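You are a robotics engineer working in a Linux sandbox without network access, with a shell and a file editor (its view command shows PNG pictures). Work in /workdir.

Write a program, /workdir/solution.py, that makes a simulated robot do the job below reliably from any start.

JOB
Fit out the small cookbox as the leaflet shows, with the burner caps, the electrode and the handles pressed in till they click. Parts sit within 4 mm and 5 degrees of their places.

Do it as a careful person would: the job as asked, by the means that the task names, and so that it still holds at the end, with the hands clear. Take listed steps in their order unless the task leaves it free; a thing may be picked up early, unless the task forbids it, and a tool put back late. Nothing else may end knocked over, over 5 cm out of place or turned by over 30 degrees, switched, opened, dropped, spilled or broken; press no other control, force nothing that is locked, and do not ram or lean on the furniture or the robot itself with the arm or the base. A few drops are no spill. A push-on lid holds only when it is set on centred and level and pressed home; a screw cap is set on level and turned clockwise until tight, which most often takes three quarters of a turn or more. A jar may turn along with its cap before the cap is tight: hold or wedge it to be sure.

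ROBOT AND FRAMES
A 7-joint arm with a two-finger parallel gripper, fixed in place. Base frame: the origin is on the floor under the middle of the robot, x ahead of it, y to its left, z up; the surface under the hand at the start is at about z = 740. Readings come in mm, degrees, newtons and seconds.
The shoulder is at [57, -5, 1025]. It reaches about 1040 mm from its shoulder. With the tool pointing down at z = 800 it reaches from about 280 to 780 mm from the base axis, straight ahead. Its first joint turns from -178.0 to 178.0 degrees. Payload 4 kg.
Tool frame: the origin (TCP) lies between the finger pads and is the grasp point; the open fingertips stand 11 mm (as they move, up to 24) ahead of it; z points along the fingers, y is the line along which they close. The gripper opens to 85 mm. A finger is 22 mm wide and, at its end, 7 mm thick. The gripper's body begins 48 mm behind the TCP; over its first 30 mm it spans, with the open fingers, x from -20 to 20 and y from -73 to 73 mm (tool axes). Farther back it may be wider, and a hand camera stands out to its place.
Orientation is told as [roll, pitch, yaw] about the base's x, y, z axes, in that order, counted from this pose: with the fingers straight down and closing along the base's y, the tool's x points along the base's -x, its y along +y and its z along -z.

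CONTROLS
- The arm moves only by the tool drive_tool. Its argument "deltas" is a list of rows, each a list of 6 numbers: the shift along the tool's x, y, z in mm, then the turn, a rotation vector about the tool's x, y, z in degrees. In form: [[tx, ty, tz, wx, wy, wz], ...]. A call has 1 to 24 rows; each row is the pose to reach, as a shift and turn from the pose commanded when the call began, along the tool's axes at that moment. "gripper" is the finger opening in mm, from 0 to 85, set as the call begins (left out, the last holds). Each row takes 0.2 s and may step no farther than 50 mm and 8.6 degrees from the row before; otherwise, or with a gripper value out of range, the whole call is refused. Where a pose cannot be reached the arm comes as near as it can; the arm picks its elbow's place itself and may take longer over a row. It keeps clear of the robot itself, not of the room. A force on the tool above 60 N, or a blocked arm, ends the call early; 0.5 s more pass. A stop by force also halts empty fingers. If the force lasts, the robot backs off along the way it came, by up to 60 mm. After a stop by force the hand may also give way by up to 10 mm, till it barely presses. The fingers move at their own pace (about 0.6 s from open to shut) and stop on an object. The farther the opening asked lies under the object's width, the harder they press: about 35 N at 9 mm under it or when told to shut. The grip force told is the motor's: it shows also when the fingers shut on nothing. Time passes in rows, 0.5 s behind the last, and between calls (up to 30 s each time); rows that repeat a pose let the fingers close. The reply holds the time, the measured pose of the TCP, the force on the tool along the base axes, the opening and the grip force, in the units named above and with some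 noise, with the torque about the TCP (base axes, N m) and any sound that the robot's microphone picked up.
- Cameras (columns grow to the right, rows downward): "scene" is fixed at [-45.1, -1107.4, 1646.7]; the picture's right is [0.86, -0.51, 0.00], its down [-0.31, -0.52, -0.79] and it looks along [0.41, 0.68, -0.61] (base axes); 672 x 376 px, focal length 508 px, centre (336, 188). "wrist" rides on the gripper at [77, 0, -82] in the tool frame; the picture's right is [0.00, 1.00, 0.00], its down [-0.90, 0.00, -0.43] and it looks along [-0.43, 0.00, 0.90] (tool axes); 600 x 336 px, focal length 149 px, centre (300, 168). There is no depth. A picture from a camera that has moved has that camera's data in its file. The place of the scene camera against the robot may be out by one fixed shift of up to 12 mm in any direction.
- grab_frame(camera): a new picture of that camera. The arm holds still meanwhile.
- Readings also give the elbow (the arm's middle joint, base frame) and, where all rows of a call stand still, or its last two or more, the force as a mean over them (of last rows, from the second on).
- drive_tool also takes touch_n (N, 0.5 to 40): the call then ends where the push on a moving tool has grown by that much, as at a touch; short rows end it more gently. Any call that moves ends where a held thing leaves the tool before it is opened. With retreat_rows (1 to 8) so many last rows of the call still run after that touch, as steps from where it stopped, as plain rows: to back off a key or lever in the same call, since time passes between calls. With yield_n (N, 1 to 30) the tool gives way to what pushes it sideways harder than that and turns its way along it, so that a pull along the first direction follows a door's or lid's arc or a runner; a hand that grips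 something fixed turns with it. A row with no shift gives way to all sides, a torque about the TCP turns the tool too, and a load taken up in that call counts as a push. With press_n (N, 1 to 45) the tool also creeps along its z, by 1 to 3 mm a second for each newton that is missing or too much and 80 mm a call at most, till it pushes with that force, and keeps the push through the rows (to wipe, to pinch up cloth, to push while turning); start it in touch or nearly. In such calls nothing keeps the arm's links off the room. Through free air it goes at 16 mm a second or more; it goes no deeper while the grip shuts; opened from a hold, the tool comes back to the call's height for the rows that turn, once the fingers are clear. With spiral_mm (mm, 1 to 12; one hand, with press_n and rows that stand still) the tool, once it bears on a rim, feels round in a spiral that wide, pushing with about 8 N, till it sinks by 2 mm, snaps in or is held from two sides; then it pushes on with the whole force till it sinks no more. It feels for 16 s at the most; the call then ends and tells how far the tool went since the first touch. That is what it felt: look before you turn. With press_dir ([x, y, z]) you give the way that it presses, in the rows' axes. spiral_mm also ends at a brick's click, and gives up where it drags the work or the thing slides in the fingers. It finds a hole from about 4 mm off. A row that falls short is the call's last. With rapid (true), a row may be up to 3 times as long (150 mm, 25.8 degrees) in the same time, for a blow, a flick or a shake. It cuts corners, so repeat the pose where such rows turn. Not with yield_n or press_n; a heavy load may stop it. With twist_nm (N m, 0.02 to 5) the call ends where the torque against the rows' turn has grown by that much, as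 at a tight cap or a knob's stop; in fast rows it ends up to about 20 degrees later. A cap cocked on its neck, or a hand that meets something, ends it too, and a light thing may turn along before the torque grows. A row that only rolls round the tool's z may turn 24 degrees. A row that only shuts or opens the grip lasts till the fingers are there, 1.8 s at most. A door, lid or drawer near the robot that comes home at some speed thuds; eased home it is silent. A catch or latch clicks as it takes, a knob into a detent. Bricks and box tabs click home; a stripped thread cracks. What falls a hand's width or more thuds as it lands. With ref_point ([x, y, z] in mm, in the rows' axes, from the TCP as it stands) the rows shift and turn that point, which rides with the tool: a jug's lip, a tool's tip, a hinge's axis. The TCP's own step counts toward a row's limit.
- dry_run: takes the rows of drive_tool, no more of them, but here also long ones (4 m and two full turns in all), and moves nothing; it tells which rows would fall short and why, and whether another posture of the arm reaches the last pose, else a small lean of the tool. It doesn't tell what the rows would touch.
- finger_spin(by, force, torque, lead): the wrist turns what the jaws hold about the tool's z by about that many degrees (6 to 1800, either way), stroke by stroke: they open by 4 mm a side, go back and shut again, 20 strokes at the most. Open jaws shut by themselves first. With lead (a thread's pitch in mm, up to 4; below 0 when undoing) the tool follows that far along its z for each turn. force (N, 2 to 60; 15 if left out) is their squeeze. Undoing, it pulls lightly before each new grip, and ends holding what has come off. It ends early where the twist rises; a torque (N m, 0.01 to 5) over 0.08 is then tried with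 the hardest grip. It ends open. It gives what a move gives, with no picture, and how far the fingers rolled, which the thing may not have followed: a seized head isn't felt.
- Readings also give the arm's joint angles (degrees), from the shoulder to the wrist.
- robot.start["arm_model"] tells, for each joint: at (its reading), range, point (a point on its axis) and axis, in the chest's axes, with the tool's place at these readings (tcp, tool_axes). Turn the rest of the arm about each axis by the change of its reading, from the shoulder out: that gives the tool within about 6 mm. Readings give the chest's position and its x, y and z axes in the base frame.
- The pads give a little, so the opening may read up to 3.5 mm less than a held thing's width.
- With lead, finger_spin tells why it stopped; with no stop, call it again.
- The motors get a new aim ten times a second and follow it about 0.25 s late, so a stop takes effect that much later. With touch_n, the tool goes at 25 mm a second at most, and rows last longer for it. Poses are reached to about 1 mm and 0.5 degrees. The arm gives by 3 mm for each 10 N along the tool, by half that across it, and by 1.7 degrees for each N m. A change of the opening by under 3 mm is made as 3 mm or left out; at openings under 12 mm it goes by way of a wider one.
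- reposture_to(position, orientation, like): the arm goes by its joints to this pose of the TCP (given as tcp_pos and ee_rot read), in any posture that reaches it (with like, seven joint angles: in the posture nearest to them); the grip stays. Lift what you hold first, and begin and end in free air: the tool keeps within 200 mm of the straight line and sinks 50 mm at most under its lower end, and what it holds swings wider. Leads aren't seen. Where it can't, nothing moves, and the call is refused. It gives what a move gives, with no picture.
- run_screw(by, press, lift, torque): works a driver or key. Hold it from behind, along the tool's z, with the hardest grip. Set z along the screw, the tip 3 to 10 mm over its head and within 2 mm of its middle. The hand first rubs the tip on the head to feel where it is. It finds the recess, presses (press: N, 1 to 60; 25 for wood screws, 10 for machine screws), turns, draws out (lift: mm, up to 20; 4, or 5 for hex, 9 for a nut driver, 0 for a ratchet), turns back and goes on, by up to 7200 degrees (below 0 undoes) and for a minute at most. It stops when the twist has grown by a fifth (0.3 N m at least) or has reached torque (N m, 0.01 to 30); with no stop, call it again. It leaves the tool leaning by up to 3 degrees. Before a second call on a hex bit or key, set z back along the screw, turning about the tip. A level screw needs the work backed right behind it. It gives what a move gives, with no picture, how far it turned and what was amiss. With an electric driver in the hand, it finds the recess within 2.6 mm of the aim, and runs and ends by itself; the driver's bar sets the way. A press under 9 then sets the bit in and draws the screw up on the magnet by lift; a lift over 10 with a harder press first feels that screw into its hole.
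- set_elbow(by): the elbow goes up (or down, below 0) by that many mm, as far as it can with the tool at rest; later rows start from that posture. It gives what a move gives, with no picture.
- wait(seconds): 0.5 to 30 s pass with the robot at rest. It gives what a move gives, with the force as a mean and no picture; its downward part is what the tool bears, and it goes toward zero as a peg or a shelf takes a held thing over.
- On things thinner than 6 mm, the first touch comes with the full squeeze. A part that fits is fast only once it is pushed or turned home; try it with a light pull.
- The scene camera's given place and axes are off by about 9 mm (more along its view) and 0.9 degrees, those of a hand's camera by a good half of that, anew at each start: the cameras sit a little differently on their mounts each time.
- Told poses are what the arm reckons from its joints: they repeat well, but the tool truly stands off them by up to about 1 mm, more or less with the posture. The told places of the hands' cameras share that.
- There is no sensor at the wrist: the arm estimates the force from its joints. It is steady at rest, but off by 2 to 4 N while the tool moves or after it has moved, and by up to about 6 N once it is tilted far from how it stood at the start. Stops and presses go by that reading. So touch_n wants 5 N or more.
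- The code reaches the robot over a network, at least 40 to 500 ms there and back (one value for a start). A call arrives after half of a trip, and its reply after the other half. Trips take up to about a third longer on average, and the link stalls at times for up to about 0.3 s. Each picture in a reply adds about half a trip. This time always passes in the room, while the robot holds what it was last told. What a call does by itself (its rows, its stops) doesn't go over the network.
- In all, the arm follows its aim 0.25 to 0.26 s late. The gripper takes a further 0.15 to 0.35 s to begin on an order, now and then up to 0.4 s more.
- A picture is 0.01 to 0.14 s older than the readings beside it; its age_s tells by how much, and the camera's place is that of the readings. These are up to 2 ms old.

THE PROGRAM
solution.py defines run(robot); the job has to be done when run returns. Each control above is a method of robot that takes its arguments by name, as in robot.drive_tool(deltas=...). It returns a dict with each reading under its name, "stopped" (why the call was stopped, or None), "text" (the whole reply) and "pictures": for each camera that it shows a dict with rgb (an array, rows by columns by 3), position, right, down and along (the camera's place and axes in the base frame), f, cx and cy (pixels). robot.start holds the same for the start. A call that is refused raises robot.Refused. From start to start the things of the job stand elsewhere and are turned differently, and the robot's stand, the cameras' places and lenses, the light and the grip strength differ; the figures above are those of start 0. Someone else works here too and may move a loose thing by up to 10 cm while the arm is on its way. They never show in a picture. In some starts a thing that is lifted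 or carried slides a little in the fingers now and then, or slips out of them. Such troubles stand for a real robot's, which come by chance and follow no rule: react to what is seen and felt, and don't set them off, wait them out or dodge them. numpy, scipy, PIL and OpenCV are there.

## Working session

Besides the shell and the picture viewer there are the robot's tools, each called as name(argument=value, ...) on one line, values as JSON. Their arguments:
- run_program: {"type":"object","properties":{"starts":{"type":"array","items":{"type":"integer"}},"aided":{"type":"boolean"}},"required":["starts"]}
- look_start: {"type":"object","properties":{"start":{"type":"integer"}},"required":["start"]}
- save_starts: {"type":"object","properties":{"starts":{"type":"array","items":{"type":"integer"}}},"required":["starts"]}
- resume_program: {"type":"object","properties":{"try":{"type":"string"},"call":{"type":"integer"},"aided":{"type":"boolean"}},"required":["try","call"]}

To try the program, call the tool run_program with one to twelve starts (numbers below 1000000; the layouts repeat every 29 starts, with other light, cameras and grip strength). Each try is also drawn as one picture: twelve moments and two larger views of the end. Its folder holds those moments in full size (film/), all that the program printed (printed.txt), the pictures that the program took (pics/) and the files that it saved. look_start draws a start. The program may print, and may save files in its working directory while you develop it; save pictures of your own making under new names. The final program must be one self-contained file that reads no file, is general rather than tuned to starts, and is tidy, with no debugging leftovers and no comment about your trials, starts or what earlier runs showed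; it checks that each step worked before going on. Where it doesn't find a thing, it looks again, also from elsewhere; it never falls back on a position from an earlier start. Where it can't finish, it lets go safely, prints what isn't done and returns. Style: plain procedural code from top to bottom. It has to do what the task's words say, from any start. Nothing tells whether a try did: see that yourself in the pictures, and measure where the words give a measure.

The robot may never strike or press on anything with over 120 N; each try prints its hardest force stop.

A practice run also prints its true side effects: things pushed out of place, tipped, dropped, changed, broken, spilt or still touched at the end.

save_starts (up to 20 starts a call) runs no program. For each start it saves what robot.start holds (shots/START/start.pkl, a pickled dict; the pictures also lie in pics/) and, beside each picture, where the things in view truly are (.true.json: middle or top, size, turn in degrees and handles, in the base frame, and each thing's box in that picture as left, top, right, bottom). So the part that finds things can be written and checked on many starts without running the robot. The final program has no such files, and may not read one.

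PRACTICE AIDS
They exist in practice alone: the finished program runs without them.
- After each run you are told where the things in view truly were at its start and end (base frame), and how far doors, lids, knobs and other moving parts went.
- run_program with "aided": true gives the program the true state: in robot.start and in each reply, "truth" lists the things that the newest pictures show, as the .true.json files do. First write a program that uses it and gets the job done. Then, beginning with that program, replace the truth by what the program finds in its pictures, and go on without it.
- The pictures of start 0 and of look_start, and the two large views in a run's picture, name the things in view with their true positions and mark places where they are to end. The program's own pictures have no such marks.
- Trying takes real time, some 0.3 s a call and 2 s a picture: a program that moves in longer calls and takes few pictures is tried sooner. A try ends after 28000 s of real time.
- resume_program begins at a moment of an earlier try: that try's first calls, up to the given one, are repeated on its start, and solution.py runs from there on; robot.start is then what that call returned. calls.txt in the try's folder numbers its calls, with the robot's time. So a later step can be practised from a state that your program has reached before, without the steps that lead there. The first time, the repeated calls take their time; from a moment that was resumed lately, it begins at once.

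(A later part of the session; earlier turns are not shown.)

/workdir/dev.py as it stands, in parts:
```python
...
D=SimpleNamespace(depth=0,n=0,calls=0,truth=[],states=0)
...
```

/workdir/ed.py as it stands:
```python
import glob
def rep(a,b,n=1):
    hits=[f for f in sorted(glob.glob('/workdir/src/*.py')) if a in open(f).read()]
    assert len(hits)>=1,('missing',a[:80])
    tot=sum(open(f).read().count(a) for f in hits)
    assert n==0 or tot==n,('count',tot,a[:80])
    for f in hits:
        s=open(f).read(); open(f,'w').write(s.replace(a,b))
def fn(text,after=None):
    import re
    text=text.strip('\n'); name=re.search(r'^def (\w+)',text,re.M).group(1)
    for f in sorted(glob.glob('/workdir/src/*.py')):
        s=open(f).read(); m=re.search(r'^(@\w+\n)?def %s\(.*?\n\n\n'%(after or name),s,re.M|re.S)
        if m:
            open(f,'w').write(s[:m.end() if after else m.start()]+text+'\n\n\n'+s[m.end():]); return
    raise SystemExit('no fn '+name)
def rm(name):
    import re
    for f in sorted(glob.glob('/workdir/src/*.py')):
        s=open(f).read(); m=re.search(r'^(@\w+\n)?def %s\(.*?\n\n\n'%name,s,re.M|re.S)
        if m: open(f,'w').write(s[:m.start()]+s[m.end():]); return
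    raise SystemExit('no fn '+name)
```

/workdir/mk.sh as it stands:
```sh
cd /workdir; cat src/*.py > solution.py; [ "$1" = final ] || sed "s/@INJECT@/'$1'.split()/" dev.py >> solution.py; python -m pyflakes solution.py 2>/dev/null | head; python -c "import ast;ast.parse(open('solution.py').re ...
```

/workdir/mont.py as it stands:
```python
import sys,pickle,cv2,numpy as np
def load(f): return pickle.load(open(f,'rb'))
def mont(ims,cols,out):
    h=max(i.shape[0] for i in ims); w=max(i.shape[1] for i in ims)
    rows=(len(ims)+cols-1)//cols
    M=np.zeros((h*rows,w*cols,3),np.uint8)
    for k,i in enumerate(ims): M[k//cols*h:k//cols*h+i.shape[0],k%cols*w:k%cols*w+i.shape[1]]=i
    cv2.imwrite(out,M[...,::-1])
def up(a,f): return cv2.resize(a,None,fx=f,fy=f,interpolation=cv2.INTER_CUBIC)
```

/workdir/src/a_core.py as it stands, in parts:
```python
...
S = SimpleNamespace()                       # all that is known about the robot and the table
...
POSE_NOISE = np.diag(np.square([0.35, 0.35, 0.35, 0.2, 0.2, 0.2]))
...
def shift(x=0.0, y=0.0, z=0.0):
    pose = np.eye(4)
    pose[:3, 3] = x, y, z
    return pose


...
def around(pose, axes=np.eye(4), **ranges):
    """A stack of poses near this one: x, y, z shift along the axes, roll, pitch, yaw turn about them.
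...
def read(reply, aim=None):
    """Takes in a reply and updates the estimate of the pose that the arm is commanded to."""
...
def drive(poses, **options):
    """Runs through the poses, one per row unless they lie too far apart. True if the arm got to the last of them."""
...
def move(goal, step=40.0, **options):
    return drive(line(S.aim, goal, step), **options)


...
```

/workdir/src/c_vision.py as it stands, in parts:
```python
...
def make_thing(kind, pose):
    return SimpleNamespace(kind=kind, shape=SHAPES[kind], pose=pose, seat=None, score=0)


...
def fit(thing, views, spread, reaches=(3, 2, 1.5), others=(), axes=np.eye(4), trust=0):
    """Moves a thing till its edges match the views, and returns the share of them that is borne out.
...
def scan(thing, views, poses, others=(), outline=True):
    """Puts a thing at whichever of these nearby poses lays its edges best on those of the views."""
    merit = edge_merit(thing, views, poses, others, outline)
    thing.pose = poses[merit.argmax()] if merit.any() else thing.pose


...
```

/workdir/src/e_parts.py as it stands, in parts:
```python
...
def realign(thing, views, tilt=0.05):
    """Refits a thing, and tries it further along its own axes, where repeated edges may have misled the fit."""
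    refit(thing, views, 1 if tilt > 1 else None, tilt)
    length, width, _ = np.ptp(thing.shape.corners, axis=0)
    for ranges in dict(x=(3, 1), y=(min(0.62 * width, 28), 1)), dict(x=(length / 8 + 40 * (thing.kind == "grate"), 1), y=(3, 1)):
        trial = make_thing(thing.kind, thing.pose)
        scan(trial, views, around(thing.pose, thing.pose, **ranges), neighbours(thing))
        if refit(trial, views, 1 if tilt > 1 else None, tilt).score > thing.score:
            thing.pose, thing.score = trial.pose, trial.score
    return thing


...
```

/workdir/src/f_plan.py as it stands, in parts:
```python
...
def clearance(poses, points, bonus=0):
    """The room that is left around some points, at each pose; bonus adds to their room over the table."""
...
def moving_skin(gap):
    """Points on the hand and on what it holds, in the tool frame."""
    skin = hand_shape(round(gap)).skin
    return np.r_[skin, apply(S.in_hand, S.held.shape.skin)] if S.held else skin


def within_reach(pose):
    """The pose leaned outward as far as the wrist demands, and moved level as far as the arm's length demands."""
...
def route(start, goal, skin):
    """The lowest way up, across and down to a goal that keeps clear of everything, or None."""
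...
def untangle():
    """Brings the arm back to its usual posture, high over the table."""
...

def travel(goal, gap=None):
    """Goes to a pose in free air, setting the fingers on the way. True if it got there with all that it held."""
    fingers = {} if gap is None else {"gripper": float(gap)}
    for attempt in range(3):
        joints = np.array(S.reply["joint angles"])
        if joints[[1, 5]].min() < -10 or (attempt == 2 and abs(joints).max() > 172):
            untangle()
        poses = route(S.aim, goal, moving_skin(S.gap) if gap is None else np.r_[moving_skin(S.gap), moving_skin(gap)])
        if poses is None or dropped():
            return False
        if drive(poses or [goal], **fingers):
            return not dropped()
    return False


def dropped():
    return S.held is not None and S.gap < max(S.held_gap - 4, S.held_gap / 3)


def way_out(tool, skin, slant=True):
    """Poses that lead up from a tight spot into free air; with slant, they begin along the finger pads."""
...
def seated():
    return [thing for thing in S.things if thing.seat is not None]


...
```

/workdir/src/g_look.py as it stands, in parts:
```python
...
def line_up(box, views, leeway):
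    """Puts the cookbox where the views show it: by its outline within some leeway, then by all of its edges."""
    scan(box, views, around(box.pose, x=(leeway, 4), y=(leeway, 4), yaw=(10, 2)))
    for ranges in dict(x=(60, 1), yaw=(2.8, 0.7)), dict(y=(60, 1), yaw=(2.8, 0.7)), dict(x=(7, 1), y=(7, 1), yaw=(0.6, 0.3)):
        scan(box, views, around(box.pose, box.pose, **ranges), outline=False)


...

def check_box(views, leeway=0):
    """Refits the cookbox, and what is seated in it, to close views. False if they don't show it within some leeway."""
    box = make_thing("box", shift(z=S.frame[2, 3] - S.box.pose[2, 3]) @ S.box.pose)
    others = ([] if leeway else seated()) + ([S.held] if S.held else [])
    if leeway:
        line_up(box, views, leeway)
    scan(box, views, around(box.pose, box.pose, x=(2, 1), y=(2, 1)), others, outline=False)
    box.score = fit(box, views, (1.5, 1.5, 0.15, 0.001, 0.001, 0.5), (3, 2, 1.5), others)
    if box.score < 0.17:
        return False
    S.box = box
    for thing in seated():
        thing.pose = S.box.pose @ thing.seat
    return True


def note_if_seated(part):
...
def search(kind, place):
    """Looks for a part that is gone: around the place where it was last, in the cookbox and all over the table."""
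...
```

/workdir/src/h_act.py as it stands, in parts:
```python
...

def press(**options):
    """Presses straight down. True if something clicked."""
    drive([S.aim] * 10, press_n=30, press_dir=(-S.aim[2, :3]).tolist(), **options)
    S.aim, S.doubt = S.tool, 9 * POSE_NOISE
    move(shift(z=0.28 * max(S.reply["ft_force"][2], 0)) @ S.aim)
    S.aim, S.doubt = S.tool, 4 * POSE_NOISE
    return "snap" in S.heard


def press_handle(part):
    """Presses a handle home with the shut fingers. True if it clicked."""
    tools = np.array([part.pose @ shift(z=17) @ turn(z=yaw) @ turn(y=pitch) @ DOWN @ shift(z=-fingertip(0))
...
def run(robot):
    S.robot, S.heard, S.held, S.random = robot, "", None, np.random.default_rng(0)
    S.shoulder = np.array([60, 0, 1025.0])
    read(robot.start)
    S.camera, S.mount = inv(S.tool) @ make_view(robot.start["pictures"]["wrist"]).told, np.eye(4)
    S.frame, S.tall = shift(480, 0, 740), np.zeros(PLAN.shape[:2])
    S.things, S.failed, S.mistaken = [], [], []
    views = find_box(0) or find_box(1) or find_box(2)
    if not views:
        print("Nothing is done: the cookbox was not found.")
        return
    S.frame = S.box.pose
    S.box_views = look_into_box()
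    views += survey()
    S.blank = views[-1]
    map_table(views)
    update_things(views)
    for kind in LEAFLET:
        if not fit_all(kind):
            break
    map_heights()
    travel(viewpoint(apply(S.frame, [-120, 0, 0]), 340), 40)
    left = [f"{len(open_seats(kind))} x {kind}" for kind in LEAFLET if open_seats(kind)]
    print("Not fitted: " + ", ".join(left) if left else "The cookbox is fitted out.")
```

```bash
cd /workdir && sed -n 56,76p runs/021_start62/log.txt | sed 's/  */ /g' | cut -c1-200; awk '$1>=177 && $1<=184 || $1>=203 && $1<=210' runs/021_start62/moves.txt | cut -c1-200; sed -n 5p runs/021_start62/log.txt | tr ';' '\n' | sed 's/  */ /g'
```

```text
 338 c176 p66 study tube [-265.7 4.4 7. ] yaw82 tilt0 s1.38 TRUE[-1. 0.6 -0.1] y-0.1 t0 views 3 
 338 c176 p66 >> seat tube cost 3.9 lean 10,10 grip [ 3.5 -0. 21. ] to [20. -0.4 37.6] yaw90 tilt0
 344 c179 p67 reach_for (array([ 0.1, 0.2, -0. ]), 's0.73', 'TRUE[-1. 0.6 -0.1] y-0.1 t0') 
 348 c181 p67 feel (True, 'left 8.5', '') 
 350 c183 p67 pick (False, 18.0) 
 358 c189 p70 study tube [-265.7 3.4 7.1] yaw82 tilt0 s1.30 TRUE[-1. 1.6 -0.2] y-0.2 t0 views 3 
 358 c189 p70 >> seat tube cost 4.9 lean 10,10 grip [ 3.5 0. 21. ] to [20. -0.4 37.6] yaw-90 tilt0
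 365 c192 p71 reach_for (array([0.3, 0.4, 0. ]), 's0.78', 'TRUE[-1. 1.6 -0.2] y-0.2 t0') 
 369 c194 p71 feel (True, 'left 8.5', '') 
 371 c196 p71 pick (False, 18.0) 
 381 c202 p74 study tube [-266. 3.7 7.1] yaw82 tilt0 s1.56 TRUE[-0.7 1.3 -0.2] y-0.3 t0 views 3 
 381 c202 p74 >> seat tube cost 6.0 lean 10,10 grip [-12.5 -0. 21. ] to [20. -0.4 37.6] yaw90 tilt0
 386 c205 p75 reach_for (array([ 0.4, 0.2, -0. ]), 's0.78', 'TRUE[-0.7 1.3 -0.2] y-0.3 t0') 
 390 c208 p76 look_in_hand [-0.2 0. -0.1 0. 0. 0. ] s0.57 TRUE[0.4 0.7 0.9] y-0.2 t0 
 393 c210 p76 pick (True, 12.0) 
 398 c213 p77 look_in_hand [ 0.3 -0. -0.3 0. 0.1 0. ] s0.75 TRUE[-0.7 0.7 0.9] y0.2 t0 
 398 c213 p77 check_box True [-0.3 0.1 0.1] s0.42 TRUE[-0.5 0.6] y-0.2 t0 
 403 c216 p77 feel (True, 'left -0.2', array([20.2, 0.4, 37.6])) 
 417 c226 p81 check_box True [ 0.1 0.1 -0. ] s0.52 TRUE[-0.6 0.5] y-0.2 t0 
 417 c226 p81 note_if_seated True [19.8 0.3 37.9] yaw90 tilt2 
 417 c226 p81 confirm True tube s2.05 TRUE[-0.5 1.4 0.1] y-0.2 t0 
177 343.3 15 [254.3, 147.7, 791.3] [-0.2, -10.3, -97.9] [61.8, 28.8, 22.5, 136.2, -9.5, 25.2, 49.9] [-0.3, 0.6, -1.5] 18.0 {'gripper': 18.0}
178 344.2 1 [254.2, 147.6, 791.2] [-0.1, -10.2, -98.0] [61.7, 28.7, 22.5, 136.2, -9.6, 25.1, 49.9] [-0.3, 0.5, -1.4] 18.0 {}
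180 346.4 9 [254.6, 148.5, 776.8] [-0.1, -10.2, -98.0] [60.2, 31.3, 20.5, 136.6, -10.8, 22.0, 50.6] [-0.5, 0.9, -0.7] 18.0 {'touch_n': 6}
181 347.7 5 [254.7, 148.3, 776.7] [0.0, -9.7, -97.5] [59.7, 31.0, 20.1, 137.1, -10.7, 21.1, 51.1] [-0.1, 1.0, -0.9] 18.0 {'touch_n': 7}
182 348.5 1 [254.4, 147.8, 778.4] [0.0, -9.7, -97.5] [59.8, 30.8, 20.2, 137.1, -10.6, 21.5, 51.1] [0.0, 1.2, -1.5] 18.0 {}
183 349.6 2 [254.1, 147.5, 791.3] [0.0, -9.7, -98.0] [61.0, 28.4, 21.8, 136.7, -9.4, 24.4, 49.9] [-1.4, 1.6, -2.0] 18.0 {}
184 351.7 4 [277.0, 134.8, 824.7] [-17.9, -17.3, -95.6] [47.9, 33.6, 20.1, 118.0, -9.0, 55.2, 59.9] [-0.7, 1.5, -1.2] 0.0 {'gripper': 0.0}
203 385.0 9 [251.3, 131.2, 790.7] [0.0, -10.0, -97.7] [58.6, 27.7, 20.9, 138.9, -7.3, 22.5, 49.9] [-0.6, 0.3, -1.1] 18.0 {'gripper': 18.0}
204 385.9 1 [251.4, 131.2, 791.0] [0.0, -9.9, -97.7] [58.4, 27.6, 20.8, 138.9, -7.3, 22.4, 50.0] [-0.6, 0.5, -1.2] 18.0 {}
206 388.6 9 [251.6, 131.3, 769.0] [-0.1, -10.0, -97.7] [55.9, 32.0, 17.8, 139.5, -9.0, 17.4, 51.0] [-3.8, 1.0, 0.4] 17.6 {'touch_n': 6}
207 390.2 2 [252.8, 132.1, 767.8] [0.4, -10.1, -97.8] [56.6, 32.3, 18.2, 139.6, -9.0, 16.9, 50.5] [-0.7, 0.5, -1.5] 12.0 {'gripper': 0.0}
209 391.9 3 [252.9, 131.9, 790.5] [0.4, -10.0, -97.8] [60.0, 28.0, 22.4, 138.9, -8.4, 22.3, 50.9] [-0.7, 0.9, -2.0] 12.0 {}
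210 393.4 4 [338.9, 131.2, 798.1] [0.3, -10.1, -97.8] [49.1, 30.9, 21.9, 126.3, -5.6, 30.7, 57.6] [-0.1, 0.8, -2.2] 12.0 {}
 80 c46 p23 update_things +grate [ 67. -371.1 5. ] yaw5 tilt0 s1.90 TRUE[-0.8 0.2 -0.1] y-0.5 t0
 +grate [-195.5 -346.1 5. ] yaw81 tilt0 s1.62 TRUE[-0.3 0.9 -0.1] y-0.3 t0
 +tent [-100.9 367.2 12.4] yaw93 tilt0 s1.49 TRUE[-0.7 0.3 -0.5] y-0.0 t0
 +tent [177.6 318.1 12.4] yaw112 tilt0 s1.35 TRUE[-0.4 -0.4 -0.5] y0.3 t0
 +tent [-19.4 433.2 12.4] yaw92 tilt0 s1.32 TRUE[-1. 1. -0.5] y0.2 t0
 +burner [-218.1 327.5 19.3] yaw-91 tilt1 s1.75 TRUE[-1.6 1.3 -0.4] y0.9 t1
 +burner [-163.8 327.6 19.4] yaw-91 tilt1 s1.39 TRUE[-1.9 1.2 -0.5] y1.0 t1
 +handle [-80.4 228.8 16.5] yaw164 tilt0 s1.76 TRUE[-1.6 0.7 0.4] y-0.1 t0
 +handle [ 54.2 -245.2 16.3] yaw143 tilt0 s1.60 TRUE[0.3 0.2 0.6] y-0.1 t0
 +handle rack [-223.4 0.4 0. ] yaw90 tilt0 s2.18 
 +burner rack [-191.4 326.8 0. ] yaw90 tilt0 s1.48 
 +tube [-266.3 4. 6. ] yaw82 tilt0 s1.37 TRUE[-0.4 1. 0.9] y-0.2 t0
 +cap [-173. -83.6 8. ] yaw-0 tilt0 s2.39 TRUE[-1. 0.4 0.9] t0
 +cap [-161.3 -177.2 8.9] yaw0 tilt0 s1.88 TRUE[-1. -0.1 0. ] t0
 +electrode [-141.6 -93.1 19.9] yaw1 tilt0 s1.72 TRUE[-0.4 -0.3 0. ] t0 [18s]
```

```bash
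cd /workdir && cat > t17.py <<'E'
import glob,re,numpy as np,collections
A=collections.defaultdict(list); B=collections.defaultdict(list); Q=[]
for f in sorted(glob.glob('runs/0[12][901]_*/log.txt')):
    if f.split('/')[1][:3] not in('019','020','021'): continue
    L=open(f).read().split('\n'); last=None
    for i,l in enumerate(L):
        if 'check_box' in l:
            s=float(re.search(r' s([\d.]+)',l).group(1))
            if 'look_in_hand' in L[i-1]: B[kind].append(s)
            else:
                k=kind if last else 'first'; A[k].append(s)
                if last: Q.append((s/last,f,l[:16],k,s))
                last=s
        m=re.search(r'>> \w+ (\w+)',l)
        if m: kind=m.group(1)
for n,D in(('look',A),('hand',B)):
    for k,v in D.items(): print(n,k,len(v),np.percentile(v,[0,5,50,100]).round(2))
for q in sorted(Q)[:10]: print(q)
E
python t17.py; cat t15.py
```

```text
look first 36 [0.35 0.36 0.48 0.59]
look burner 73 [0.33 0.37 0.49 0.6 ]
look cap 72 [0.22 0.37 0.49 0.6 ]
look tube 38 [0.26 0.37 0.49 0.59]
look electrode 35 [0.36 0.37 0.5  0.59]
look tent 106 [0.34 0.37 0.5  0.61]
look grate 70 [0.38 0.41 0.52 0.59]
look handle 75 [0.39 0.45 0.59 0.68]
hand burner 76 [0.36 0.37 0.48 0.59]
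hand cap 72 [0.42 0.45 0.58 0.68]
hand tube 37 [0.14 0.23 0.33 0.44]
hand electrode 38 [0.42 0.43 0.54 0.62]
hand tent 107 [0.42 0.46 0.58 0.72]
hand grate 70 [0.4  0.45 0.56 0.7 ]
hand handle 74 [0.36 0.41 0.56 0.69]
(0.4150943396226415, 'runs/021_start74/log.txt', ' 306 c168 p63   ', 'cap', 0.22)
(0.7258064516129032, 'runs/019_start58/log.txt', ' 842 c470 p161  ', 'handle', 0.45)
(0.8478260869565217, 'runs/020_start76/log.txt', ' 747 c502 p168  ', 'handle', 0.39)
(0.8749999999999999, 'runs/021_start62/log.txt', ' 534 c300 p105  ', 'tent', 0.49)
(0.8913043478260869, 'runs/020_start76/log.txt', ' 298 c172 p66   ', 'cap', 0.41)
(0.9272727272727272, 'runs/021_start62/log.txt', ' 321 c169 p63   ', 'cap', 0.51)
(0.9322033898305085, 'runs/020_start79/log.txt', ' 718 c454 p157  ', 'handle', 0.55)
(0.9333333333333332, 'runs/020_start75/log.txt', ' 810 c487 p165  ', 'handle', 0.42)
(0.9347826086956521, 'runs/020_start76/log.txt', ' 159 c81 p36    ', 'burner', 0.43)
(0.9347826086956521, 'runs/020_start76/log.txt', ' 390 c233 p86   ', 'electrode', 0.43)
from bench import *
import collections
E=collections.defaultdict(list)
def variant(V,z,do_scan,reaches):
    box=make_thing('box',S.box.pose if z==0.7 else shift(z=S.frame[2,3]-S.box.pose[2,3])@S.box.pose); others=seated()+([S.held] if S.held else [])
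    if do_scan: scan(box,V,around(box.pose,box.pose,x=(2,1),y=(2,1)),others,outline=False)
    box.score=fit(box,V,(1.5,1.5,z,0.001,0.001,0.5),reaches,others); return box
for run in sys.argv[1:]:
    R=collections.defaultdict(list)
    for l in open(f'runs/{run}/log.txt'):
        m=re.search(r' p(\d+) +check_box',l)
        if not m: continue
        n=int(m.group(1)); restore(run,n); V=[rview(run,k) for k in (range(n-3,n+1) if not S.held else [n])]
        t=[t for v in V for t in tposes(v) if t['kind']=='box']
        if not t: continue
        T=shift(*t[0]['centre'][:2],740)@turn(z=t[0]['yaw']+90)
        for name,a in dict(now=(0.7,1,(3,2,1.5)),z15=(0.15,1,(3,2,1.5)),z05=(0.05,1,(3,2,1.5)),z05n=(0.05,0,(2,1.5))).items():
            b=variant(V,*a); R[name].append([*between(shift(),inv(T)@b.pose)[[0,1,2,5]],b.score,len(V)])
    for k,v in R.items():
        v=np.array(v); v[:,:4]-=np.median(v[:,:4],0); E[k]+=list(v)
for k,v in E.items():
    v=np.array(v)
    for n in 1,4: w=v[v[:,5]==n]; print(k,n,len(w),'rms',w[:,:4].std(0),'max',abs(w[:,:4]).max(0),'score %.3f'%w[:,4].mean())
```

```bash
cd /workdir && cat > t17.py <<'E'
import glob,re,numpy as np,collections
A=collections.defaultdict(list); B=collections.defaultdict(list); Q=[]
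for f in sorted(glob.glob('runs/0*/log.txt')):
    if f.split('/')[1][:3] not in('019','020','021'): continue
    L=open(f).read().split('\n'); first=None
    for i,l in enumerate(L):
        if 'find_box' in l: fb=float(re.search(r' s([\d.]+)',l).group(1))
        if 'check_box' in l:
            s=float(re.search(r' s([\d.]+)',l).group(1))
            if 'look_in_hand' in L[i-1]: B[kind].append(s/fb)
            else:
                k=kind if first else 'first'; first=first or s; A[k].append(s/fb)
        m=re.search(r'>> \w+ (\w+)',l)
        if m: kind=m.group(1)
for n,D in(('look',A),('hand',B)):
    for k,v in D.items(): print(n,k,len(v),np.sort(v)[:5].round(2),np.percentile(v,[50,100]).round(2))
E
python t17.py
```

```text
look first 36 [0.95 0.98 1.02 1.02 1.03] [1.08 1.17]
look burner 73 [0.93 0.95 0.97 0.98 1.  ] [1.08 1.17]
look cap 72 [0.46 0.93 0.98 1.   1.  ] [1.09 1.19]
look tube 38 [0.54 1.   1.02 1.02 1.03] [1.09 1.17]
look electrode 35 [0.98 1.04 1.04 1.05 1.06] [1.09 1.17]
look tent 106 [0.94 1.   1.02 1.02 1.02] [1.1  1.22]
look grate 70 [0.98 1.02 1.02 1.04 1.05] [1.15 1.31]
look handle 75 [0.89 0.91 0.94 1.05 1.13] [1.31 1.53]
hand burner 76 [0.92 0.96 0.98 0.98 0.98] [1.07 1.31]
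hand cap 72 [1.1  1.12 1.14 1.16 1.17] [1.3  1.52]
hand tube 37 [0.29 0.67 0.67 0.67 0.68] [0.76 0.98]
hand electrode 38 [0.83 0.85 0.98 1.1  1.1 ] [1.19 1.49]
hand tent 107 [1.02 1.07 1.08 1.1  1.1 ] [1.29 1.61]
hand grate 70 [0.91 0.94 1.08 1.09 1.1 ] [1.28 1.48]
hand handle 74 [0.82 0.91 1.02 1.04 1.05] [1.24 1.51]
```

```bash
cd /workdir && cp -r src old/src_ctx8a && cat > e1.py <<'E'
from ed import *
fn('''
def check_box(views, leeway=0):
    """Refits the cookbox, and what is seated in it, to close views. False if they don't show it within some leeway."""
    box = make_thing("box", shift(z=S.frame[2, 3] - S.box.pose[2, 3]) @ S.box.pose)
    if leeway:
        line_up(box, views, leeway)
    others = [make_thing(thing.kind, box.pose @ thing.seat) for thing in seated()] + ([S.held] if S.held else [])
    scan(box, views, around(box.pose, box.pose, x=(2, 1), y=(2, 1)), others, outline=False)
    box.score = fit(box, views, (1.5, 1.5, 0.15, 0.001, 0.001, 0.5), (3, 2, 1.5), others)
    if box.score < (0.42 if S.held else 0.7) * S.good_fit:
        return False
    S.box = box
    for thing in seated():
        thing.pose = S.box.pose @ thing.seat
    return True
''')
rep("    S.frame = S.box.pose\n","    S.frame, S.good_fit = S.box.pose, S.box.score\n")
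rep('''    for ranges in dict(x=(3, 1), y=(min(0.62 * width, 28), 1)), dict(x=(length / 8 + 40 * (thing.kind == "grate"), 1), y=(3, 1)):
''','''    for ranges in dict(x=(3, 1), y=(min(0.62 * width, 28), 1)), dict(x=(length / (3 if width > 40 else 8), 1), y=(3, 1)):
''')
fn('''
def press(**options):
    """Presses straight down, then eases off. True if something clicked."""
    drive([S.aim] * 10, press_n=30, press_dir=(-S.aim[2, :3]).tolist(), **options)
    for _ in range(5):
        S.aim, S.doubt, push = S.tool, 4 * POSE_NOISE, S.reply["ft_force"][2]
        if push < 7:
            break
        move(shift(z=0.38 * push) @ S.aim)
    return "snap" in S.heard
''')
fn('''
def travel(goal, gap=None):
    """Goes to a pose in free air, setting the fingers once they have room. True if it got there with all that it held."""
    fingers, skin = {}, moving_skin(S.gap)
    if gap is not None:
        fingers, skin = {"gripper": float(gap)}, np.r_[skin, moving_skin(gap)]
        if abs(gap - S.gap) > 2 and clearance(S.tool, skin) < 5:
            move(within_reach(way_out(S.aim, skin, slant=False)[-1]))
    for attempt in range(3):
        joints = np.array(S.reply["joint angles"])
        if joints[[1, 5]].min() < -10 or (attempt == 2 and abs(joints).max() > 172):
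            untangle()
        poses = route(S.aim, goal, skin)
        if poses is None or dropped():
            return False
        if drive(poses or [goal], **fingers):
            return not dropped()
    return False
''')
E
python e1.py && rm e1.py && bash mk.sh ""; grep -n "S.box=" off.py bench.py | head; sed -i 's/S.box=make_thing(.box.,st\[.box.\]);/& S.good_fit=0.45;/' off.py; grep -n "" runs/021_start65/log.txt | sed -n 6,50p | sed 's/  */ /g' | cut -c1-170
```

```text
1898 solution.py
off.py:34:    S.box=make_thing('box',B); S.things=[S.box]; S.table=B[2,3]
off.py:47:    S.box=make_thing('box',st['box']); S.things=[]; S.mistaken=[]; S.random=np.random.default_rng(0)
6: 130 c52 p26 update_things +burner [-241.6 238.5 21.4] yaw-80 tilt1 s1.16 TRUE[-1.7 -8.4 -5.6] y1.4 t3; +burner [-197.7 447.9 10.4] yaw125 tilt1 s1.00 TRUE[-0.7 1.2 1.5
7: 130 c52 p26 study burner [-199.7 449.3 13.4] yaw123 tilt33 s1.11 TRUE[ 1.3 -0.3 -1.6] y-1.9 t31 views 3 
8: 148 c58 p29 update_things +burner [-241.8 229.6 17.8] yaw-80 tilt1 s1.24 TRUE[-1.6 0.4 -1.9] y1.0 t3; -burner 
9: 148 c58 p29 study burner [-242.5 229.8 15.5] yaw-79 tilt4 s1.52 TRUE[-0.9 0.2 0.4] y0.3 t3 views 3 
10: 148 c58 p29 >> seat burner cost 1.2 lean 13,20 grip [-10. 5.8 15.9] to [ -2.3 -72. 37.9] yaw-0 tilt0
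11: 158 c61 p30 reach_for (array([ 0.3, 0.1, -0. ]), 's0.22', 'TRUE[ 0.4 2.8 -1.6] y-1.7 t31') 
12: 164 c64 p31 look_in_hand [ 0.2 -0. -0.1 -0. 0.4 -0.2] s0.34 TRUE[-2. 2.2 -1.4] y-1.8 t25 
13: 166 c65 p31 pick (True, 17.7) 
14: 174 c69 p32 look_in_hand [ 0. -0.2 0.4 -0. 0.9 0.3] s0.44 TRUE[ 4.2 -0.7 -0.8] y-0.0 t8 
15: 174 c69 p32 check_box True [ 0.2 -0. -0. ] s0.52 TRUE[-0.4 0.2] y0.1 t0 
16: 183 c73 p32 feel (True, 'left 7.0', array([ -0.4, -71.6, 44.8])) 
17: 188 c77 p33 look_in_hand [ 0.1 -0.6 1.6 -0. -0.2 -0.1] s0.32 TRUE[ 4. -0.2 3.2] y1.1 t8 
18: 188 c77 p33 check_box True [-0.2 0.1 0. ] s0.52 TRUE[-0.2 0.1] y0.1 t0 
19: 197 c81 p33 feel (True, 'left 5.2', array([ -3.4, -70.7, 43. ])) 
20: 201 c85 p34 look_in_hand [ 0.1 0. -0. 0. -0. -0. ] s0.32 TRUE[4. 0.2 2.3] y1.0 t8 
21: 201 c85 p34 check_box True [ 0.2 -0.2 0. ] s0.51 TRUE[-0.4 0.3] y0.1 t0 
22: 210 c89 p34 feel (True, 'left 4.8', array([ -0.6, -70.8, 42.6])) 
23: 215 c93 p35 look_in_hand [ 0.1 -0.1 0.3 -0. -0.4 -0.1] s0.34 TRUE[ 3.9 -0.2 2.3] y1.2 t8 
24: 215 c93 p35 check_box True [ 0. -0. 0.] s0.51 TRUE[-0.4 0.3] y0.0 t0 
25: 224 c97 p35 feel (True, 'left 4.3', array([ -1.8, -70.1, 42. ])) 
26: 237 c107 p39 check_box True [-0.1 0.1 0. ] s0.54 TRUE[-0.3 0.2] y0.0 t0 
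27: 237 c107 p39 note_if_seated False [ 2.4 -69.3 43.9] yaw1 tilt16 
28: 237 c107 p39 confirm False burner s1.84 TRUE[-0.6 0.4 1. ] y-1.0 t15 
29: 237 c107 p39 seat False 
30: 250 c113 p42 study burner [ 2.2 -69.6 45.7] yaw1 tilt18 s1.54 TRUE[-0.5 0.7 -0.9] y-1.4 t15 views 3 
31: 250 c113 p42 note_if_seated False [ 2.2 -69.6 45.7] yaw1 tilt18 
32: 250 c113 p42 >> seat burner cost 0.5 lean 9,10 grip [-25. -2.9 16.7] to [-2.2 71.9 37.9] yaw-0 tilt0
33: 260 c116 p43 reach_for (array([-0. , 0.1, -0. ]), 's0.67', 'TRUE[-0.5 0.7 -0.9] y-1.4 t15') 
34: 266 c119 p44 look_in_hand [-0.3 -0. 0.1 0. -0.1 -0.1] s0.61 TRUE[ 0.1 0.2 -1. ] y-0.6 t14 
35: 268 c120 p44 pick (True, 17.7) 
36: 271 c123 p45 look_in_hand [ 0.2 0.1 0.5 0. 0.4 -0.1] s0.62 TRUE[-0.5 0.7 -0.4] y0.0 t4 
37: 271 c123 p45 check_box True [ 0. 0.2 -0. ] s0.54 TRUE[-0.3 0.1] y0.1 t0 
38: 279 c126 p45 feel (True, 'left 0.9', array([-2. , 72. , 38.7])) 
39: 292 c136 p49 check_box True [ 0.1 -0.1 0. ] s0.55 TRUE[-0.4 0.2] y0.0 t0 
40: 292 c136 p49 note_if_seated True [-1.5 71.4 38.2] yaw1 tilt1 
41: 292 c136 p49 confirm True burner s1.56 TRUE[-0.3 0.2 -0.1] y0.0 t0 
42: 292 c136 p49 seat True 
43: 305 c142 p52 study burner [-242.5 229.6 15.3] yaw-79 tilt3 s1.38 TRUE[-0.9 0.4 0.5] y0.3 t3 views 3 
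44: 305 c142 p52 >> seat burner cost 1.7 lean 3,0 grip [ 5. 0. 16.9] to [ -2.1 -72.1 37.9] yaw-0 tilt0
45: 314 c145 p53 reach_for (array([ 0.6, 0.3, -0. ]), 's0.58', 'TRUE[-0.9 0.4 0.5] y0.3 t3') 
46: 319 c148 p54 look_in_hand [-0.1 -0.2 -0. -0. -0.2 -0.2] s0.58 TRUE[-0.2 0.9 0.4] y0.1 t3 
47: 323 c150 p54 pick (False, 8.5) 
48: 338 c158 p57 update_things +burner [-186.1 247.9 18.6] yaw-59 tilt1 s0.60 TRUE[ 4.8 -9.9 2.3] y-13.0 t61; -burner 
49: 338 c158 p57 study burner [-180.5 238.8 22.1] yaw-60 tilt64 s1.05 TRUE[-0.9 -0.7 -1.2] y-12.5 t61 views 3 
50: 338 c158 p57 search burner missing False [5s]
```

run_program(starts=[88,89,90,91,92,93,94,95,96,97,98,103], aided=true)

```text
start 88: the program ran to its end; ended at 1214 s after 651 calls; force stops 0; side effects: cb handle0 on the floor; picture: runs/022_start88/film.png
truly, at the start (base frame, mm): short burner middle [226.0, 376.0, 750.0], turned 123.0 degrees; small grate middle [562.0, -24.0, 745.0], turned 45.0 degrees; short burner middle [235.0, 596.0, 750.0], turned -136.0 degrees; small grate middle [807.0, 106.0, 745.0], turned 93.0 degrees; short heat tent middle [159.0, 510.0, 752.0], turned 42.0 degrees; short heat tent middle [475.0, 550.0, 752.0], turned 49.0 degrees; short heat tent middle [303.0, 601.0, 752.0], turned 46.0 degrees; crossover tube middle [311.0, 295.0, 747.0], turned 143.0 degrees; burner cap middle [340.0, 481.0, 749.0], turned -159.0 degrees; burner cap middle [659.0, 233.0, 749.0], turned -72.0 degrees; carry handle middle [70.0, 347.0, 750.0], turned 46.0 degrees; carry handle middle [379.0, 110.0, 763.0], turned 45.0 degrees; spark electrode middle [422.0, 189.0, 760.0], turned -163.0 degrees; small cookbox middle [479.0, 325.0, 786.0], turned -45.0 degrees
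truly, at the end (base frame, mm): small grate middle [433.0, 373.0, 827.0], turned 135.0 degrees; small grate middle [528.0, 278.0, 827.0], turned 135.0 degrees; short heat tent middle [480.0, 325.0, 806.0], turned -45.0 degrees; short heat tent middle [530.0, 274.0, 806.0], turned -45.0 degrees; short heat tent middle [429.0, 376.0, 806.0], turned -45.0 degrees; crossover tube middle [494.0, 339.0, 778.0], turned -45.0 degrees; carry handle middle [370.0, 435.0, 823.0], turned 135.0 degrees; small cookbox middle [479.0, 325.0, 786.0], turned -45.0 degrees
Not fitted: 1 x handle

start 89: the program ran to its end; ended at 767 s after 487 calls; force stops 0; side effects: none; picture: runs/022_start89/film.png
truly, at the start (base frame, mm): short burner middle [299.0, 469.0, 759.0], turned 180.0 degrees; small grate middle [325.0, -176.0, 745.0], turned 2.0 degrees; short burner middle [353.0, 469.0, 759.0], turned 180.0 degrees; small grate middle [643.0, -278.0, 745.0], turned -147.0 degrees; short heat tent middle [420.0, 448.0, 752.0], turned -2.0 degrees; short heat tent middle [491.0, 432.0, 752.0], turned 2.0 degrees; short heat tent middle [648.0, 433.0, 752.0], turned -166.0 degrees; crossover tube middle [368.0, 260.0, 747.0], turned -69.0 degrees; burner cap middle [356.0, 158.0, 749.0], turned -123.0 degrees; burner cap middle [323.0, 344.0, 749.0], turned -157.0 degrees; carry handle middle [254.0, 0.0, 757.0], turned -171.0 degrees; carry handle middle [255.0, 133.0, 757.0], turned 177.0 degrees; spark electrode middle [249.0, 411.0, 760.0], turned -22.0 degrees; small cookbox middle [519.0, 141.0, 786.0], turned -90.0 degrees; cookbox leaflet middle [767.0, 87.0, 873.0], turned -86.0 degrees
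truly, at the end (base frame, mm): small grate middle [520.0, 209.0, 827.0], turned 90.0 degrees; small grate middle [519.0, 74.0, 827.0], turned -90.0 degrees; short heat tent middle [518.0, 213.0, 806.0], turned -90.0 degrees; short heat tent middle [519.0, 70.0, 806.0], turned -90.0 degrees; short heat tent middle [519.0, 142.0, 806.0], turned 90.0 degrees; crossover tube middle [539.0, 141.0, 778.0], turned -90.0 degrees; carry handle middle [519.0, 296.0, 823.0], turned -90.0 degrees; carry handle middle [519.0, -14.0, 823.0], turned 90.0 degrees; small cookbox middle [519.0, 141.0, 786.0], turned -90.0 degrees; cookbox leaflet middle [767.0, 87.0, 873.0], turned -86.0 degrees
The cookbox is fitted out.

start 90: the program ran to its end; ended at 919 s after 495 calls; force stops 0; side effects: none; picture: runs/022_start90/film.png
truly, at the start (base frame, mm): short burner middle [414.0, 245.0, 751.0], turned -6.0 degrees; small grate middle [521.0, -434.0, 745.0], turned -10.0 degrees; short burner middle [503.0, 269.0, 759.0], turned 180.0 degrees; small grate middle [812.0, -382.0, 745.0], turned -90.0 degrees; short heat tent middle [599.0, 278.0, 752.0], turned 0.0 degrees; short heat tent middle [665.0, 273.0, 752.0], turned 3.0 degrees; short heat tent middle [754.0, 358.0, 752.0], turned 166.0 degrees; crossover tube middle [533.0, 18.0, 747.0], turned -84.0 degrees; burner cap middle [470.0, 134.0, 749.0], turned 132.0 degrees; burner cap middle [485.0, -194.0, 749.0], turned 34.0 degrees; carry handle middle [446.0, 19.0, 763.0], turned 0.0 degrees; carry handle middle [412.0, -160.0, 757.0], turned -2.0 degrees; spark electrode middle [549.0, 165.0, 760.0], turned -61.0 degrees; small cookbox middle [669.0, -59.0, 786.0], turned -90.0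 degrees
truly, at the end (base frame, mm): short burner middle [666.0, 14.0, 778.0], turned -90.0 degrees; small grate middle [669.0, 9.0, 827.0], turned 90.0 degrees; short burner middle [666.0, -131.0, 778.0], turned -90.0 degrees; small grate middle [669.0, -127.0, 827.0], turned -90.0 degrees; short heat tent middle [669.0, 13.0, 806.0], turned -90.0 degrees; short heat tent middle [669.0, -59.0, 806.0], turned -90.0 degrees; short heat tent middle [669.0, -131.0, 806.0], turned 90.0 degrees; crossover tube middle [689.0, -58.0, 778.0], turned 90.0 degrees; carry handle middle [669.0, -214.0, 823.0], turned -90.0 degrees; carry handle middle [669.0, 96.0, 823.0], turned 90.0 degrees; small cookbox middle [669.0, -59.0, 786.0], turned -90.0 degrees; cookbox leaflet middle [903.0, -58.0, 873.0], turned -87.0 degrees
The cookbox is fitted out.

start 91: the program ran to its end; ended at 762 s after 466 calls; force stops 0; side effects: none; picture: runs/022_start91/film.png
truly, at the start (base frame, mm): short burner middle [299.0, 469.0, 759.0], turned 180.0 degrees; small grate middle [325.0, -205.0, 745.0], turned 171.0 degrees; short burner middle [353.0, 469.0, 759.0], turned 180.0 degrees; small grate middle [587.0, -230.0, 745.0], turned 95.0 degrees; short heat tent middle [417.0, 508.0, 752.0], turned 3.0 degrees; short heat tent middle [498.0, 575.0, 752.0], turned -178.0 degrees; short heat tent middle [696.0, 459.0, 752.0], turned 22.0 degrees; crossover tube middle [253.0, 145.0, 747.0], turned -98.0 degrees; burner cap middle [346.0, 57.0, 749.0], turned -180.0 degrees; burner cap middle [358.0, -37.0, 749.0], turned 28.0 degrees; carry handle middle [437.0, 370.0, 757.0], turned 74.0 degrees; carry handle middle [575.0, -104.0, 757.0], turned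 53.0 degrees; spark electrode middle [378.0, 47.0, 760.0], turned -170.0 degrees; small cookbox middle [519.0, 141.0, 786.0], turned -90.0 degrees
truly, at the end (base frame, mm): small grate middle [520.0, 209.0, 827.0], turned -90.0 degrees; small grate middle [519.0, 74.0, 827.0], turned 90.0 degrees; short heat tent middle [520.0, 141.0, 806.0], turned -90.0 degrees; short heat tent middle [520.0, 69.0, 806.0], turned 90.0 degrees; short heat tent middle [520.0, 213.0, 806.0], turned -90.0 degrees; crossover tube middle [540.0, 141.0, 778.0], turned -90.0 degrees; carry handle middle [519.0, 296.0, 823.0], turned 90.0 degrees; carry handle middle [519.0, -14.0, 823.0], turned 90.0 degrees; small cookbox middle [519.0, 141.0, 786.0], turned -90.0 degrees
The cookbox is fitted out.

start 92: the program ran to its end; ended at 1584 s after 988 calls; force stops 0; side effects: none; picture: runs/022_start92/film.png
truly, at the start (base frame, mm): short burner middle [499.0, 269.0, 759.0], turned 180.0 degrees; small grate middle [535.0, -386.0, 745.0], turned 4.0 degrees; short burner middle [553.0, 269.0, 759.0], turned 180.0 degrees; small grate middle [786.0, -441.0, 745.0], turned 93.0 degrees; short heat tent middle [619.0, 273.0, 752.0], turned 6.0 degrees; short heat tent middle [715.0, 275.0, 752.0], turned -14.0 degrees; short heat tent middle [848.0, 261.0, 752.0], turned -171.0 degrees; crossover tube middle [571.0, -122.0, 747.0], turned 96.0 degrees; burner cap middle [634.0, 135.0, 749.0], turned 78.0 degrees; burner cap middle [700.0, -295.0, 749.0], turned -113.0 degrees; carry handle middle [476.0, 131.0, 750.0], turned -79.0 degrees; carry handle middle [496.0, -140.0, 763.0], turned 0.0 degrees; spark electrode middle [462.0, 197.0, 760.0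], turned 135.0 degrees; small cookbox middle [719.0, -59.0, 786.0], turned -90.0 degrees
truly, at the end (base frame, mm): small grate middle [719.0, -127.0, 827.0], turned 90.0 degrees; small grate middle [720.0, 9.0, 827.0], turned 90.0 degrees; short heat tent middle [720.0, -60.0, 806.0], turned -90.0 degrees; short heat tent middle [720.0, -132.0, 806.0], turned -90.0 degrees; short heat tent middle [720.0, 12.0, 806.0], turned 90.0 degrees; crossover tube middle [738.0, -58.0, 778.0], turned -90.0 degrees; carry handle middle [719.0, -214.0, 823.0], turned -90.0 degrees; carry handle middle [719.0, 96.0, 823.0], turned 90.0 degrees; small cookbox middle [719.0, -59.0, 786.0], turned -90.0 degrees
The cookbox is fitted out.

start 93: the program ran to its end; ended at 1069 s after 519 calls; force stops 0; side effects: none; picture: runs/022_start93/film.png
truly, at the start (base frame, mm): short burner middle [399.0, 269.0, 759.0], turned 180.0 degrees; small grate middle [456.0, -415.0, 745.0], turned 4.0 degrees; short burner middle [453.0, 269.0, 759.0], turned 180.0 degrees; small grate middle [682.0, -328.0, 745.0], turned -94.0 degrees; short heat tent middle [540.0, 278.0, 752.0], turned -5.0 degrees; short heat tent middle [774.0, 194.0, 752.0], turned -179.0 degrees; short heat tent middle [658.0, 249.0, 752.0], turned -160.0 degrees; crossover tube middle [482.0, 55.0, 747.0], turned -84.0 degrees; burner cap middle [483.0, -79.0, 749.0], turned 165.0 degrees; burner cap middle [437.0, 27.0, 749.0], turned -20.0 degrees; carry handle middle [396.0, 19.0, 763.0], turned 0.0 degrees; carry handle middle [489.0, -271.0, 757.0], turned 94.0 degrees; spark electrode middle [444.0, 120.0, 760.0], turned -36.0 degrees; small cookbox middle [619.0, -59.0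, 786.0], turned -90.0 degrees
truly, at the end (base frame, mm): small grate middle [619.0, -126.0, 827.0], turned 90.0 degrees; small grate middle [619.0, 8.0, 827.0], turned -90.0 degrees; short heat tent middle [618.0, 13.0, 806.0], turned -90.0 degrees; short heat tent middle [619.0, -132.0, 806.0], turned 90.0 degrees; short heat tent middle [619.0, -59.0, 806.0], turned 90.0 degrees; crossover tube middle [639.0, -58.0, 778.0], turned 90.0 degrees; carry handle middle [619.0, -214.0, 823.0], turned -90.0 degrees; carry handle middle [619.0, 96.0, 823.0], turned 90.0 degrees; small cookbox middle [619.0, -59.0, 786.0], turned -90.0 degrees
The cookbox is fitted out.

start 94: the program ran to its end; ended at 988 s after 490 calls; force stops 0; side effects: none; picture: runs/022_start94/film.png
truly, at the start (base frame, mm): short burner middle [426.0, 271.0, 756.0], turned -169.0 degrees; small grate middle [511.0, -299.0, 745.0], turned 0.0 degrees; short burner middle [471.0, 490.0, 752.0], turned 31.0 degrees; small grate middle [729.0, -274.0, 745.0], turned -32.0 degrees; short heat tent middle [592.0, 370.0, 752.0], turned 1.0 degrees; short heat tent middle [690.0, 411.0, 752.0], turned -6.0 degrees; short heat tent middle [787.0, 372.0, 752.0], turned 15.0 degrees; crossover tube middle [413.0, -58.0, 747.0], turned 92.0 degrees; burner cap middle [472.0, -170.0, 749.0], turned -104.0 degrees; carry handle middle [515.0, 176.0, 757.0], turned -156.0 degrees; carry handle middle [446.0, -40.0, 763.0], turned 0.0 degrees; spark electrode middle [401.0, 381.0, 760.0], turned -72.0 degrees
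truly, at the end (base frame, mm): short burner middle [666.0, 112.0, 778.0], turned -90.0 degrees; small grate middle [670.0, -26.0, 827.0], turned 90.0 degrees; small grate middle [669.0, 109.0, 827.0], turned -90.0 degrees; short heat tent middle [669.0, -30.0, 806.0], turned -90.0 degrees; short heat tent middle [669.0, 41.0, 806.0], turned -90.0 degrees; short heat tent middle [669.0, 114.0, 806.0], turned -90.0 degrees; crossover tube middle [690.0, 41.0, 778.0], turned -90.0 degrees; carry handle middle [669.0, 196.0, 823.0], turned -90.0 degrees; carry handle middle [669.0, -114.0, 823.0], turned 90.0 degrees; small cookbox middle [669.0, 41.0, 786.0], turned -90.0 degrees
The cookbox is fitted out.

start 95: the program ran to its end; ended at 770 s after 472 calls; force stops 0; side effects: none; picture: runs/022_start95/film.png
truly, at the start (base frame, mm): short burner middle [363.0, 270.0, 750.0], turned 0.0 degrees; small grate middle [485.0, -465.0, 745.0], turned 38.0 degrees; short burner middle [453.0, 219.0, 759.0], turned 180.0 degrees; small grate middle [719.0, -449.0, 745.0], turned -175.0 degrees; short heat tent middle [517.0, 198.0, 752.0], turned 4.0 degrees; short heat tent middle [742.0, 174.0, 752.0], turned 8.0 degrees; short heat tent middle [605.0, 206.0, 752.0], turned 1.0 degrees; crossover tube middle [479.0, -97.0, 747.0], turned 80.0 degrees; burner cap middle [467.0, -2.0, 749.0], turned 75.0 degrees; burner cap middle [443.0, 60.0, 749.0], turned -123.0 degrees; carry handle middle [396.0, -31.0, 763.0], turned 0.0 degrees; carry handle middle [396.0, -190.0, 763.0], turned 0.0 degrees; spark electrode middle [352.0, 70.0, 760.0], turned -95.0 degrees; small cookbox middle [619.0, -109.0, 786.0], turned -90.0 degrees
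truly, at the end (base frame, mm): small grate middle [619.0, -42.0, 827.0], turned 90.0 degrees; small grate middle [620.0, -177.0, 827.0], turned -90.0 degrees; short heat tent middle [620.0, -180.0, 806.0], turned -90.0 degrees; short heat tent middle [619.0, -109.0, 806.0], turned -90.0 degrees; short heat tent middle [619.0, -37.0, 806.0], turned -90.0 degrees; crossover tube middle [639.0, -109.0, 778.0], turned -90.0 degrees; carry handle middle [619.0, -264.0, 823.0], turned 90.0 degrees; carry handle middle [619.0, 46.0, 823.0], turned 90.0 degrees; small cookbox middle [619.0, -109.0, 786.0], turned -90.0 degrees
The cookbox is fitted out.

start 96: the program ran to its end; ended at 950 s after 518 calls; force stops 0; side effects: none; picture: runs/022_start96/film.png
truly, at the start (base frame, mm): short burner middle [399.0, 369.0, 759.0], turned 180.0 degrees; small grate middle [464.0, -263.0, 745.0], turned 175.0 degrees; short burner middle [453.0, 369.0, 759.0], turned 180.0 degrees; small grate middle [687.0, -315.0, 745.0], turned 150.0 degrees; short heat tent middle [532.0, 394.0, 752.0], turned 0.0 degrees; short heat tent middle [611.0, 366.0, 752.0], turned 0.0 degrees; short heat tent middle [754.0, 338.0, 752.0], turned -75.0 degrees; crossover tube middle [582.0, 233.0, 747.0], turned 3.0 degrees; burner cap middle [454.0, -109.0, 749.0], turned 105.0 degrees; burner cap middle [437.0, 228.0, 749.0], turned 121.0 degrees; carry handle middle [396.0, 119.0, 763.0], turned 0.0 degrees; carry handle middle [396.0, -40.0, 763.0], turned 0.0 degrees; spark electrode middle [449.0, 187.0, 760.0], turned 130.0 degrees; small cookbox middle [619.0, 41.0, 786.0], turned -90.0 degrees
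truly, at the end (base frame, mm): small grate middle [620.0, -26.0, 827.0], turned -90.0 degrees; small grate middle [620.0, 109.0, 827.0], turned 90.0 degrees; short heat tent middle [619.0, -31.0, 806.0], turned -90.0 degrees; short heat tent middle [620.0, 41.0, 806.0], turned -90.0 degrees; short heat tent middle [620.0, 114.0, 806.0], turned -90.0 degrees; crossover tube middle [640.0, 41.0, 778.0], turned 90.0 degrees; carry handle middle [619.0, -114.0, 823.0], turned -90.0 degrees; carry handle middle [619.0, 196.0, 823.0], turned 90.0 degrees; small cookbox middle [619.0, 41.0, 786.0], turned -90.0 degrees
The cookbox is fitted out.

start 97: the program ran to its end; ended at 803 s after 474 calls; force stops 0; side effects: none; picture: runs/022_start97/film.png
truly, at the start (base frame, mm): short burner middle [349.0, 319.0, 759.0], turned 180.0 degrees; small grate middle [407.0, -373.0, 745.0], turned 170.0 degrees; short burner middle [403.0, 319.0, 759.0], turned 180.0 degrees; small grate middle [637.0, -327.0, 745.0], turned -3.0 degrees; short heat tent middle [490.0, 338.0, 752.0], turned -1.0 degrees; short heat tent middle [588.0, 305.0, 752.0], turned 3.0 degrees; short heat tent middle [690.0, 298.0, 752.0], turned -18.0 degrees; crossover tube middle [308.0, -62.0, 747.0], turned -83.0 degrees; burner cap middle [431.0, 34.0, 749.0], turned -2.0 degrees; burner cap middle [433.0, -232.0, 749.0], turned -131.0 degrees; carry handle middle [302.0, 239.0, 757.0], turned -1.0 degrees; carry handle middle [392.0, -38.0, 760.0], turned 132.0 degrees; spark electrode middle [422.0, 161.0, 760.0], turned -10.0 degrees
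truly, at the end (base frame, mm): small grate middle [570.0, 58.0, 827.0], turned -90.0 degrees; small grate middle [570.0, -77.0, 827.0], turned 90.0 degrees; short heat tent middle [570.0, 63.0, 806.0], turned -90.0 degrees; short heat tent middle [569.0, -80.0, 806.0], turned -90.0 degrees; short heat tent middle [569.0, -9.0, 806.0], turned -90.0 degrees; crossover tube middle [588.0, -8.0, 778.0], turned -90.0 degrees; carry handle middle [569.0, -164.0, 823.0], turned -90.0 degrees; carry handle middle [569.0, 146.0, 823.0], turned 90.0 degrees; small cookbox middle [569.0, -9.0, 786.0], turned -90.0 degrees
The cookbox is fitted out.

start 98: the program ran to its end; ended at 1075 s after 554 calls; force stops 0; side effects: none; picture: runs/022_start98/film.png
truly, at the start (base frame, mm): short burner middle [449.0, 269.0, 759.0], turned 180.0 degrees; small grate middle [480.0, -384.0, 745.0], turned -3.0 degrees; short burner middle [503.0, 269.0, 759.0], turned 180.0 degrees; small grate middle [718.0, -396.0, 745.0], turned -25.0 degrees; short heat tent middle [587.0, 314.0, 752.0], turned 0.0 degrees; short heat tent middle [671.0, 298.0, 752.0], turned 4.0 degrees; short heat tent middle [799.0, 359.0, 752.0], turned 135.0 degrees; crossover tube middle [511.0, 91.0, 747.0], turned -76.0 degrees; burner cap middle [713.0, 152.0, 749.0], turned 23.0 degrees; burner cap middle [505.0, -249.0, 749.0], turned 136.0 degrees; carry handle middle [518.0, -7.0, 750.0], turned 7.0 degrees; carry handle middle [408.0, -184.0, 757.0], turned 7.0 degrees; spark electrode middle [415.0, -1.0, 760.0], turned 73.0 degrees; small cookbox middle [669.0, -59.0, 786.0], turned -90.0 degrees
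truly, at the end (base frame, mm): small grate middle [669.0, 9.0, 827.0], turned 90.0 degrees; small grate middle [669.0, -126.0, 827.0], turned 90.0 degrees; short heat tent middle [669.0, 13.0, 806.0], turned -90.0 degrees; short heat tent middle [669.0, -59.0, 806.0], turned -90.0 degrees; short heat tent middle [670.0, -131.0, 806.0], turned 90.0 degrees; crossover tube middle [689.0, -58.0, 778.0], turned -90.0 degrees; carry handle middle [669.0, -214.0, 823.0], turned -90.0 degrees; carry handle middle [669.0, 96.0, 823.0], turned 90.0 degrees; small cookbox middle [669.0, -59.0, 786.0], turned -90.0 degrees
The cookbox is fitted out.

start 103: the program ran to its end; ended at 751 s after 480 calls; force stops 0; side effects: none; picture: runs/022_start103/film.png
truly, at the start (base frame, mm): short burner middle [449.0, 269.0, 759.0], turned 180.0 degrees; small grate middle [479.0, -399.0, 745.0], turned -1.0 degrees; short burner middle [503.0, 269.0, 759.0], turned 180.0 degrees; small grate middle [692.0, -351.0, 745.0], turned 64.0 degrees; short heat tent middle [585.0, 238.0, 752.0], turned 170.0 degrees; short heat tent middle [750.0, 222.0, 752.0], turned 5.0 degrees; short heat tent middle [825.0, 205.0, 752.0], turned 3.0 degrees; crossover tube middle [494.0, 77.0, 747.0], turned -110.0 degrees; burner cap middle [515.0, -231.0, 749.0], turned -91.0 degrees; burner cap middle [509.0, -131.0, 749.0], turned -110.0 degrees; carry handle middle [673.0, 241.0, 757.0], turned 155.0 degrees; carry handle middle [446.0, -140.0, 763.0], turned 0.0 degrees; spark electrode middle [532.0, 454.0, 760.0], turned 102.0 degrees; small cookbox middle [669.0, -59.0, 786.0], turned -90.0 degrees
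truly, at the end (base frame, mm): short burner middle [666.0, -131.0, 778.0], turned -90.0 degrees; small grate middle [669.0, 9.0, 827.0], turned 90.0 degrees; short burner middle [667.0, 13.0, 778.0], turned -90.0 degrees; small grate middle [670.0, -127.0, 827.0], turned 90.0 degrees; short heat tent middle [670.0, 13.0, 806.0], turned 90.0 degrees; short heat tent middle [669.0, -59.0, 806.0], turned -90.0 degrees; short heat tent middle [669.0, -131.0, 806.0], turned -90.0 degrees; crossover tube middle [689.0, -58.0, 778.0], turned 90.0 degrees; carry handle middle [669.0, -214.0, 823.0], turned 90.0 degrees; carry handle middle [669.0, 96.0, 823.0], turned 90.0 degrees; small cookbox middle [669.0, -59.0, 786.0], turned -90.0 degrees
The cookbox is fitted out.
```

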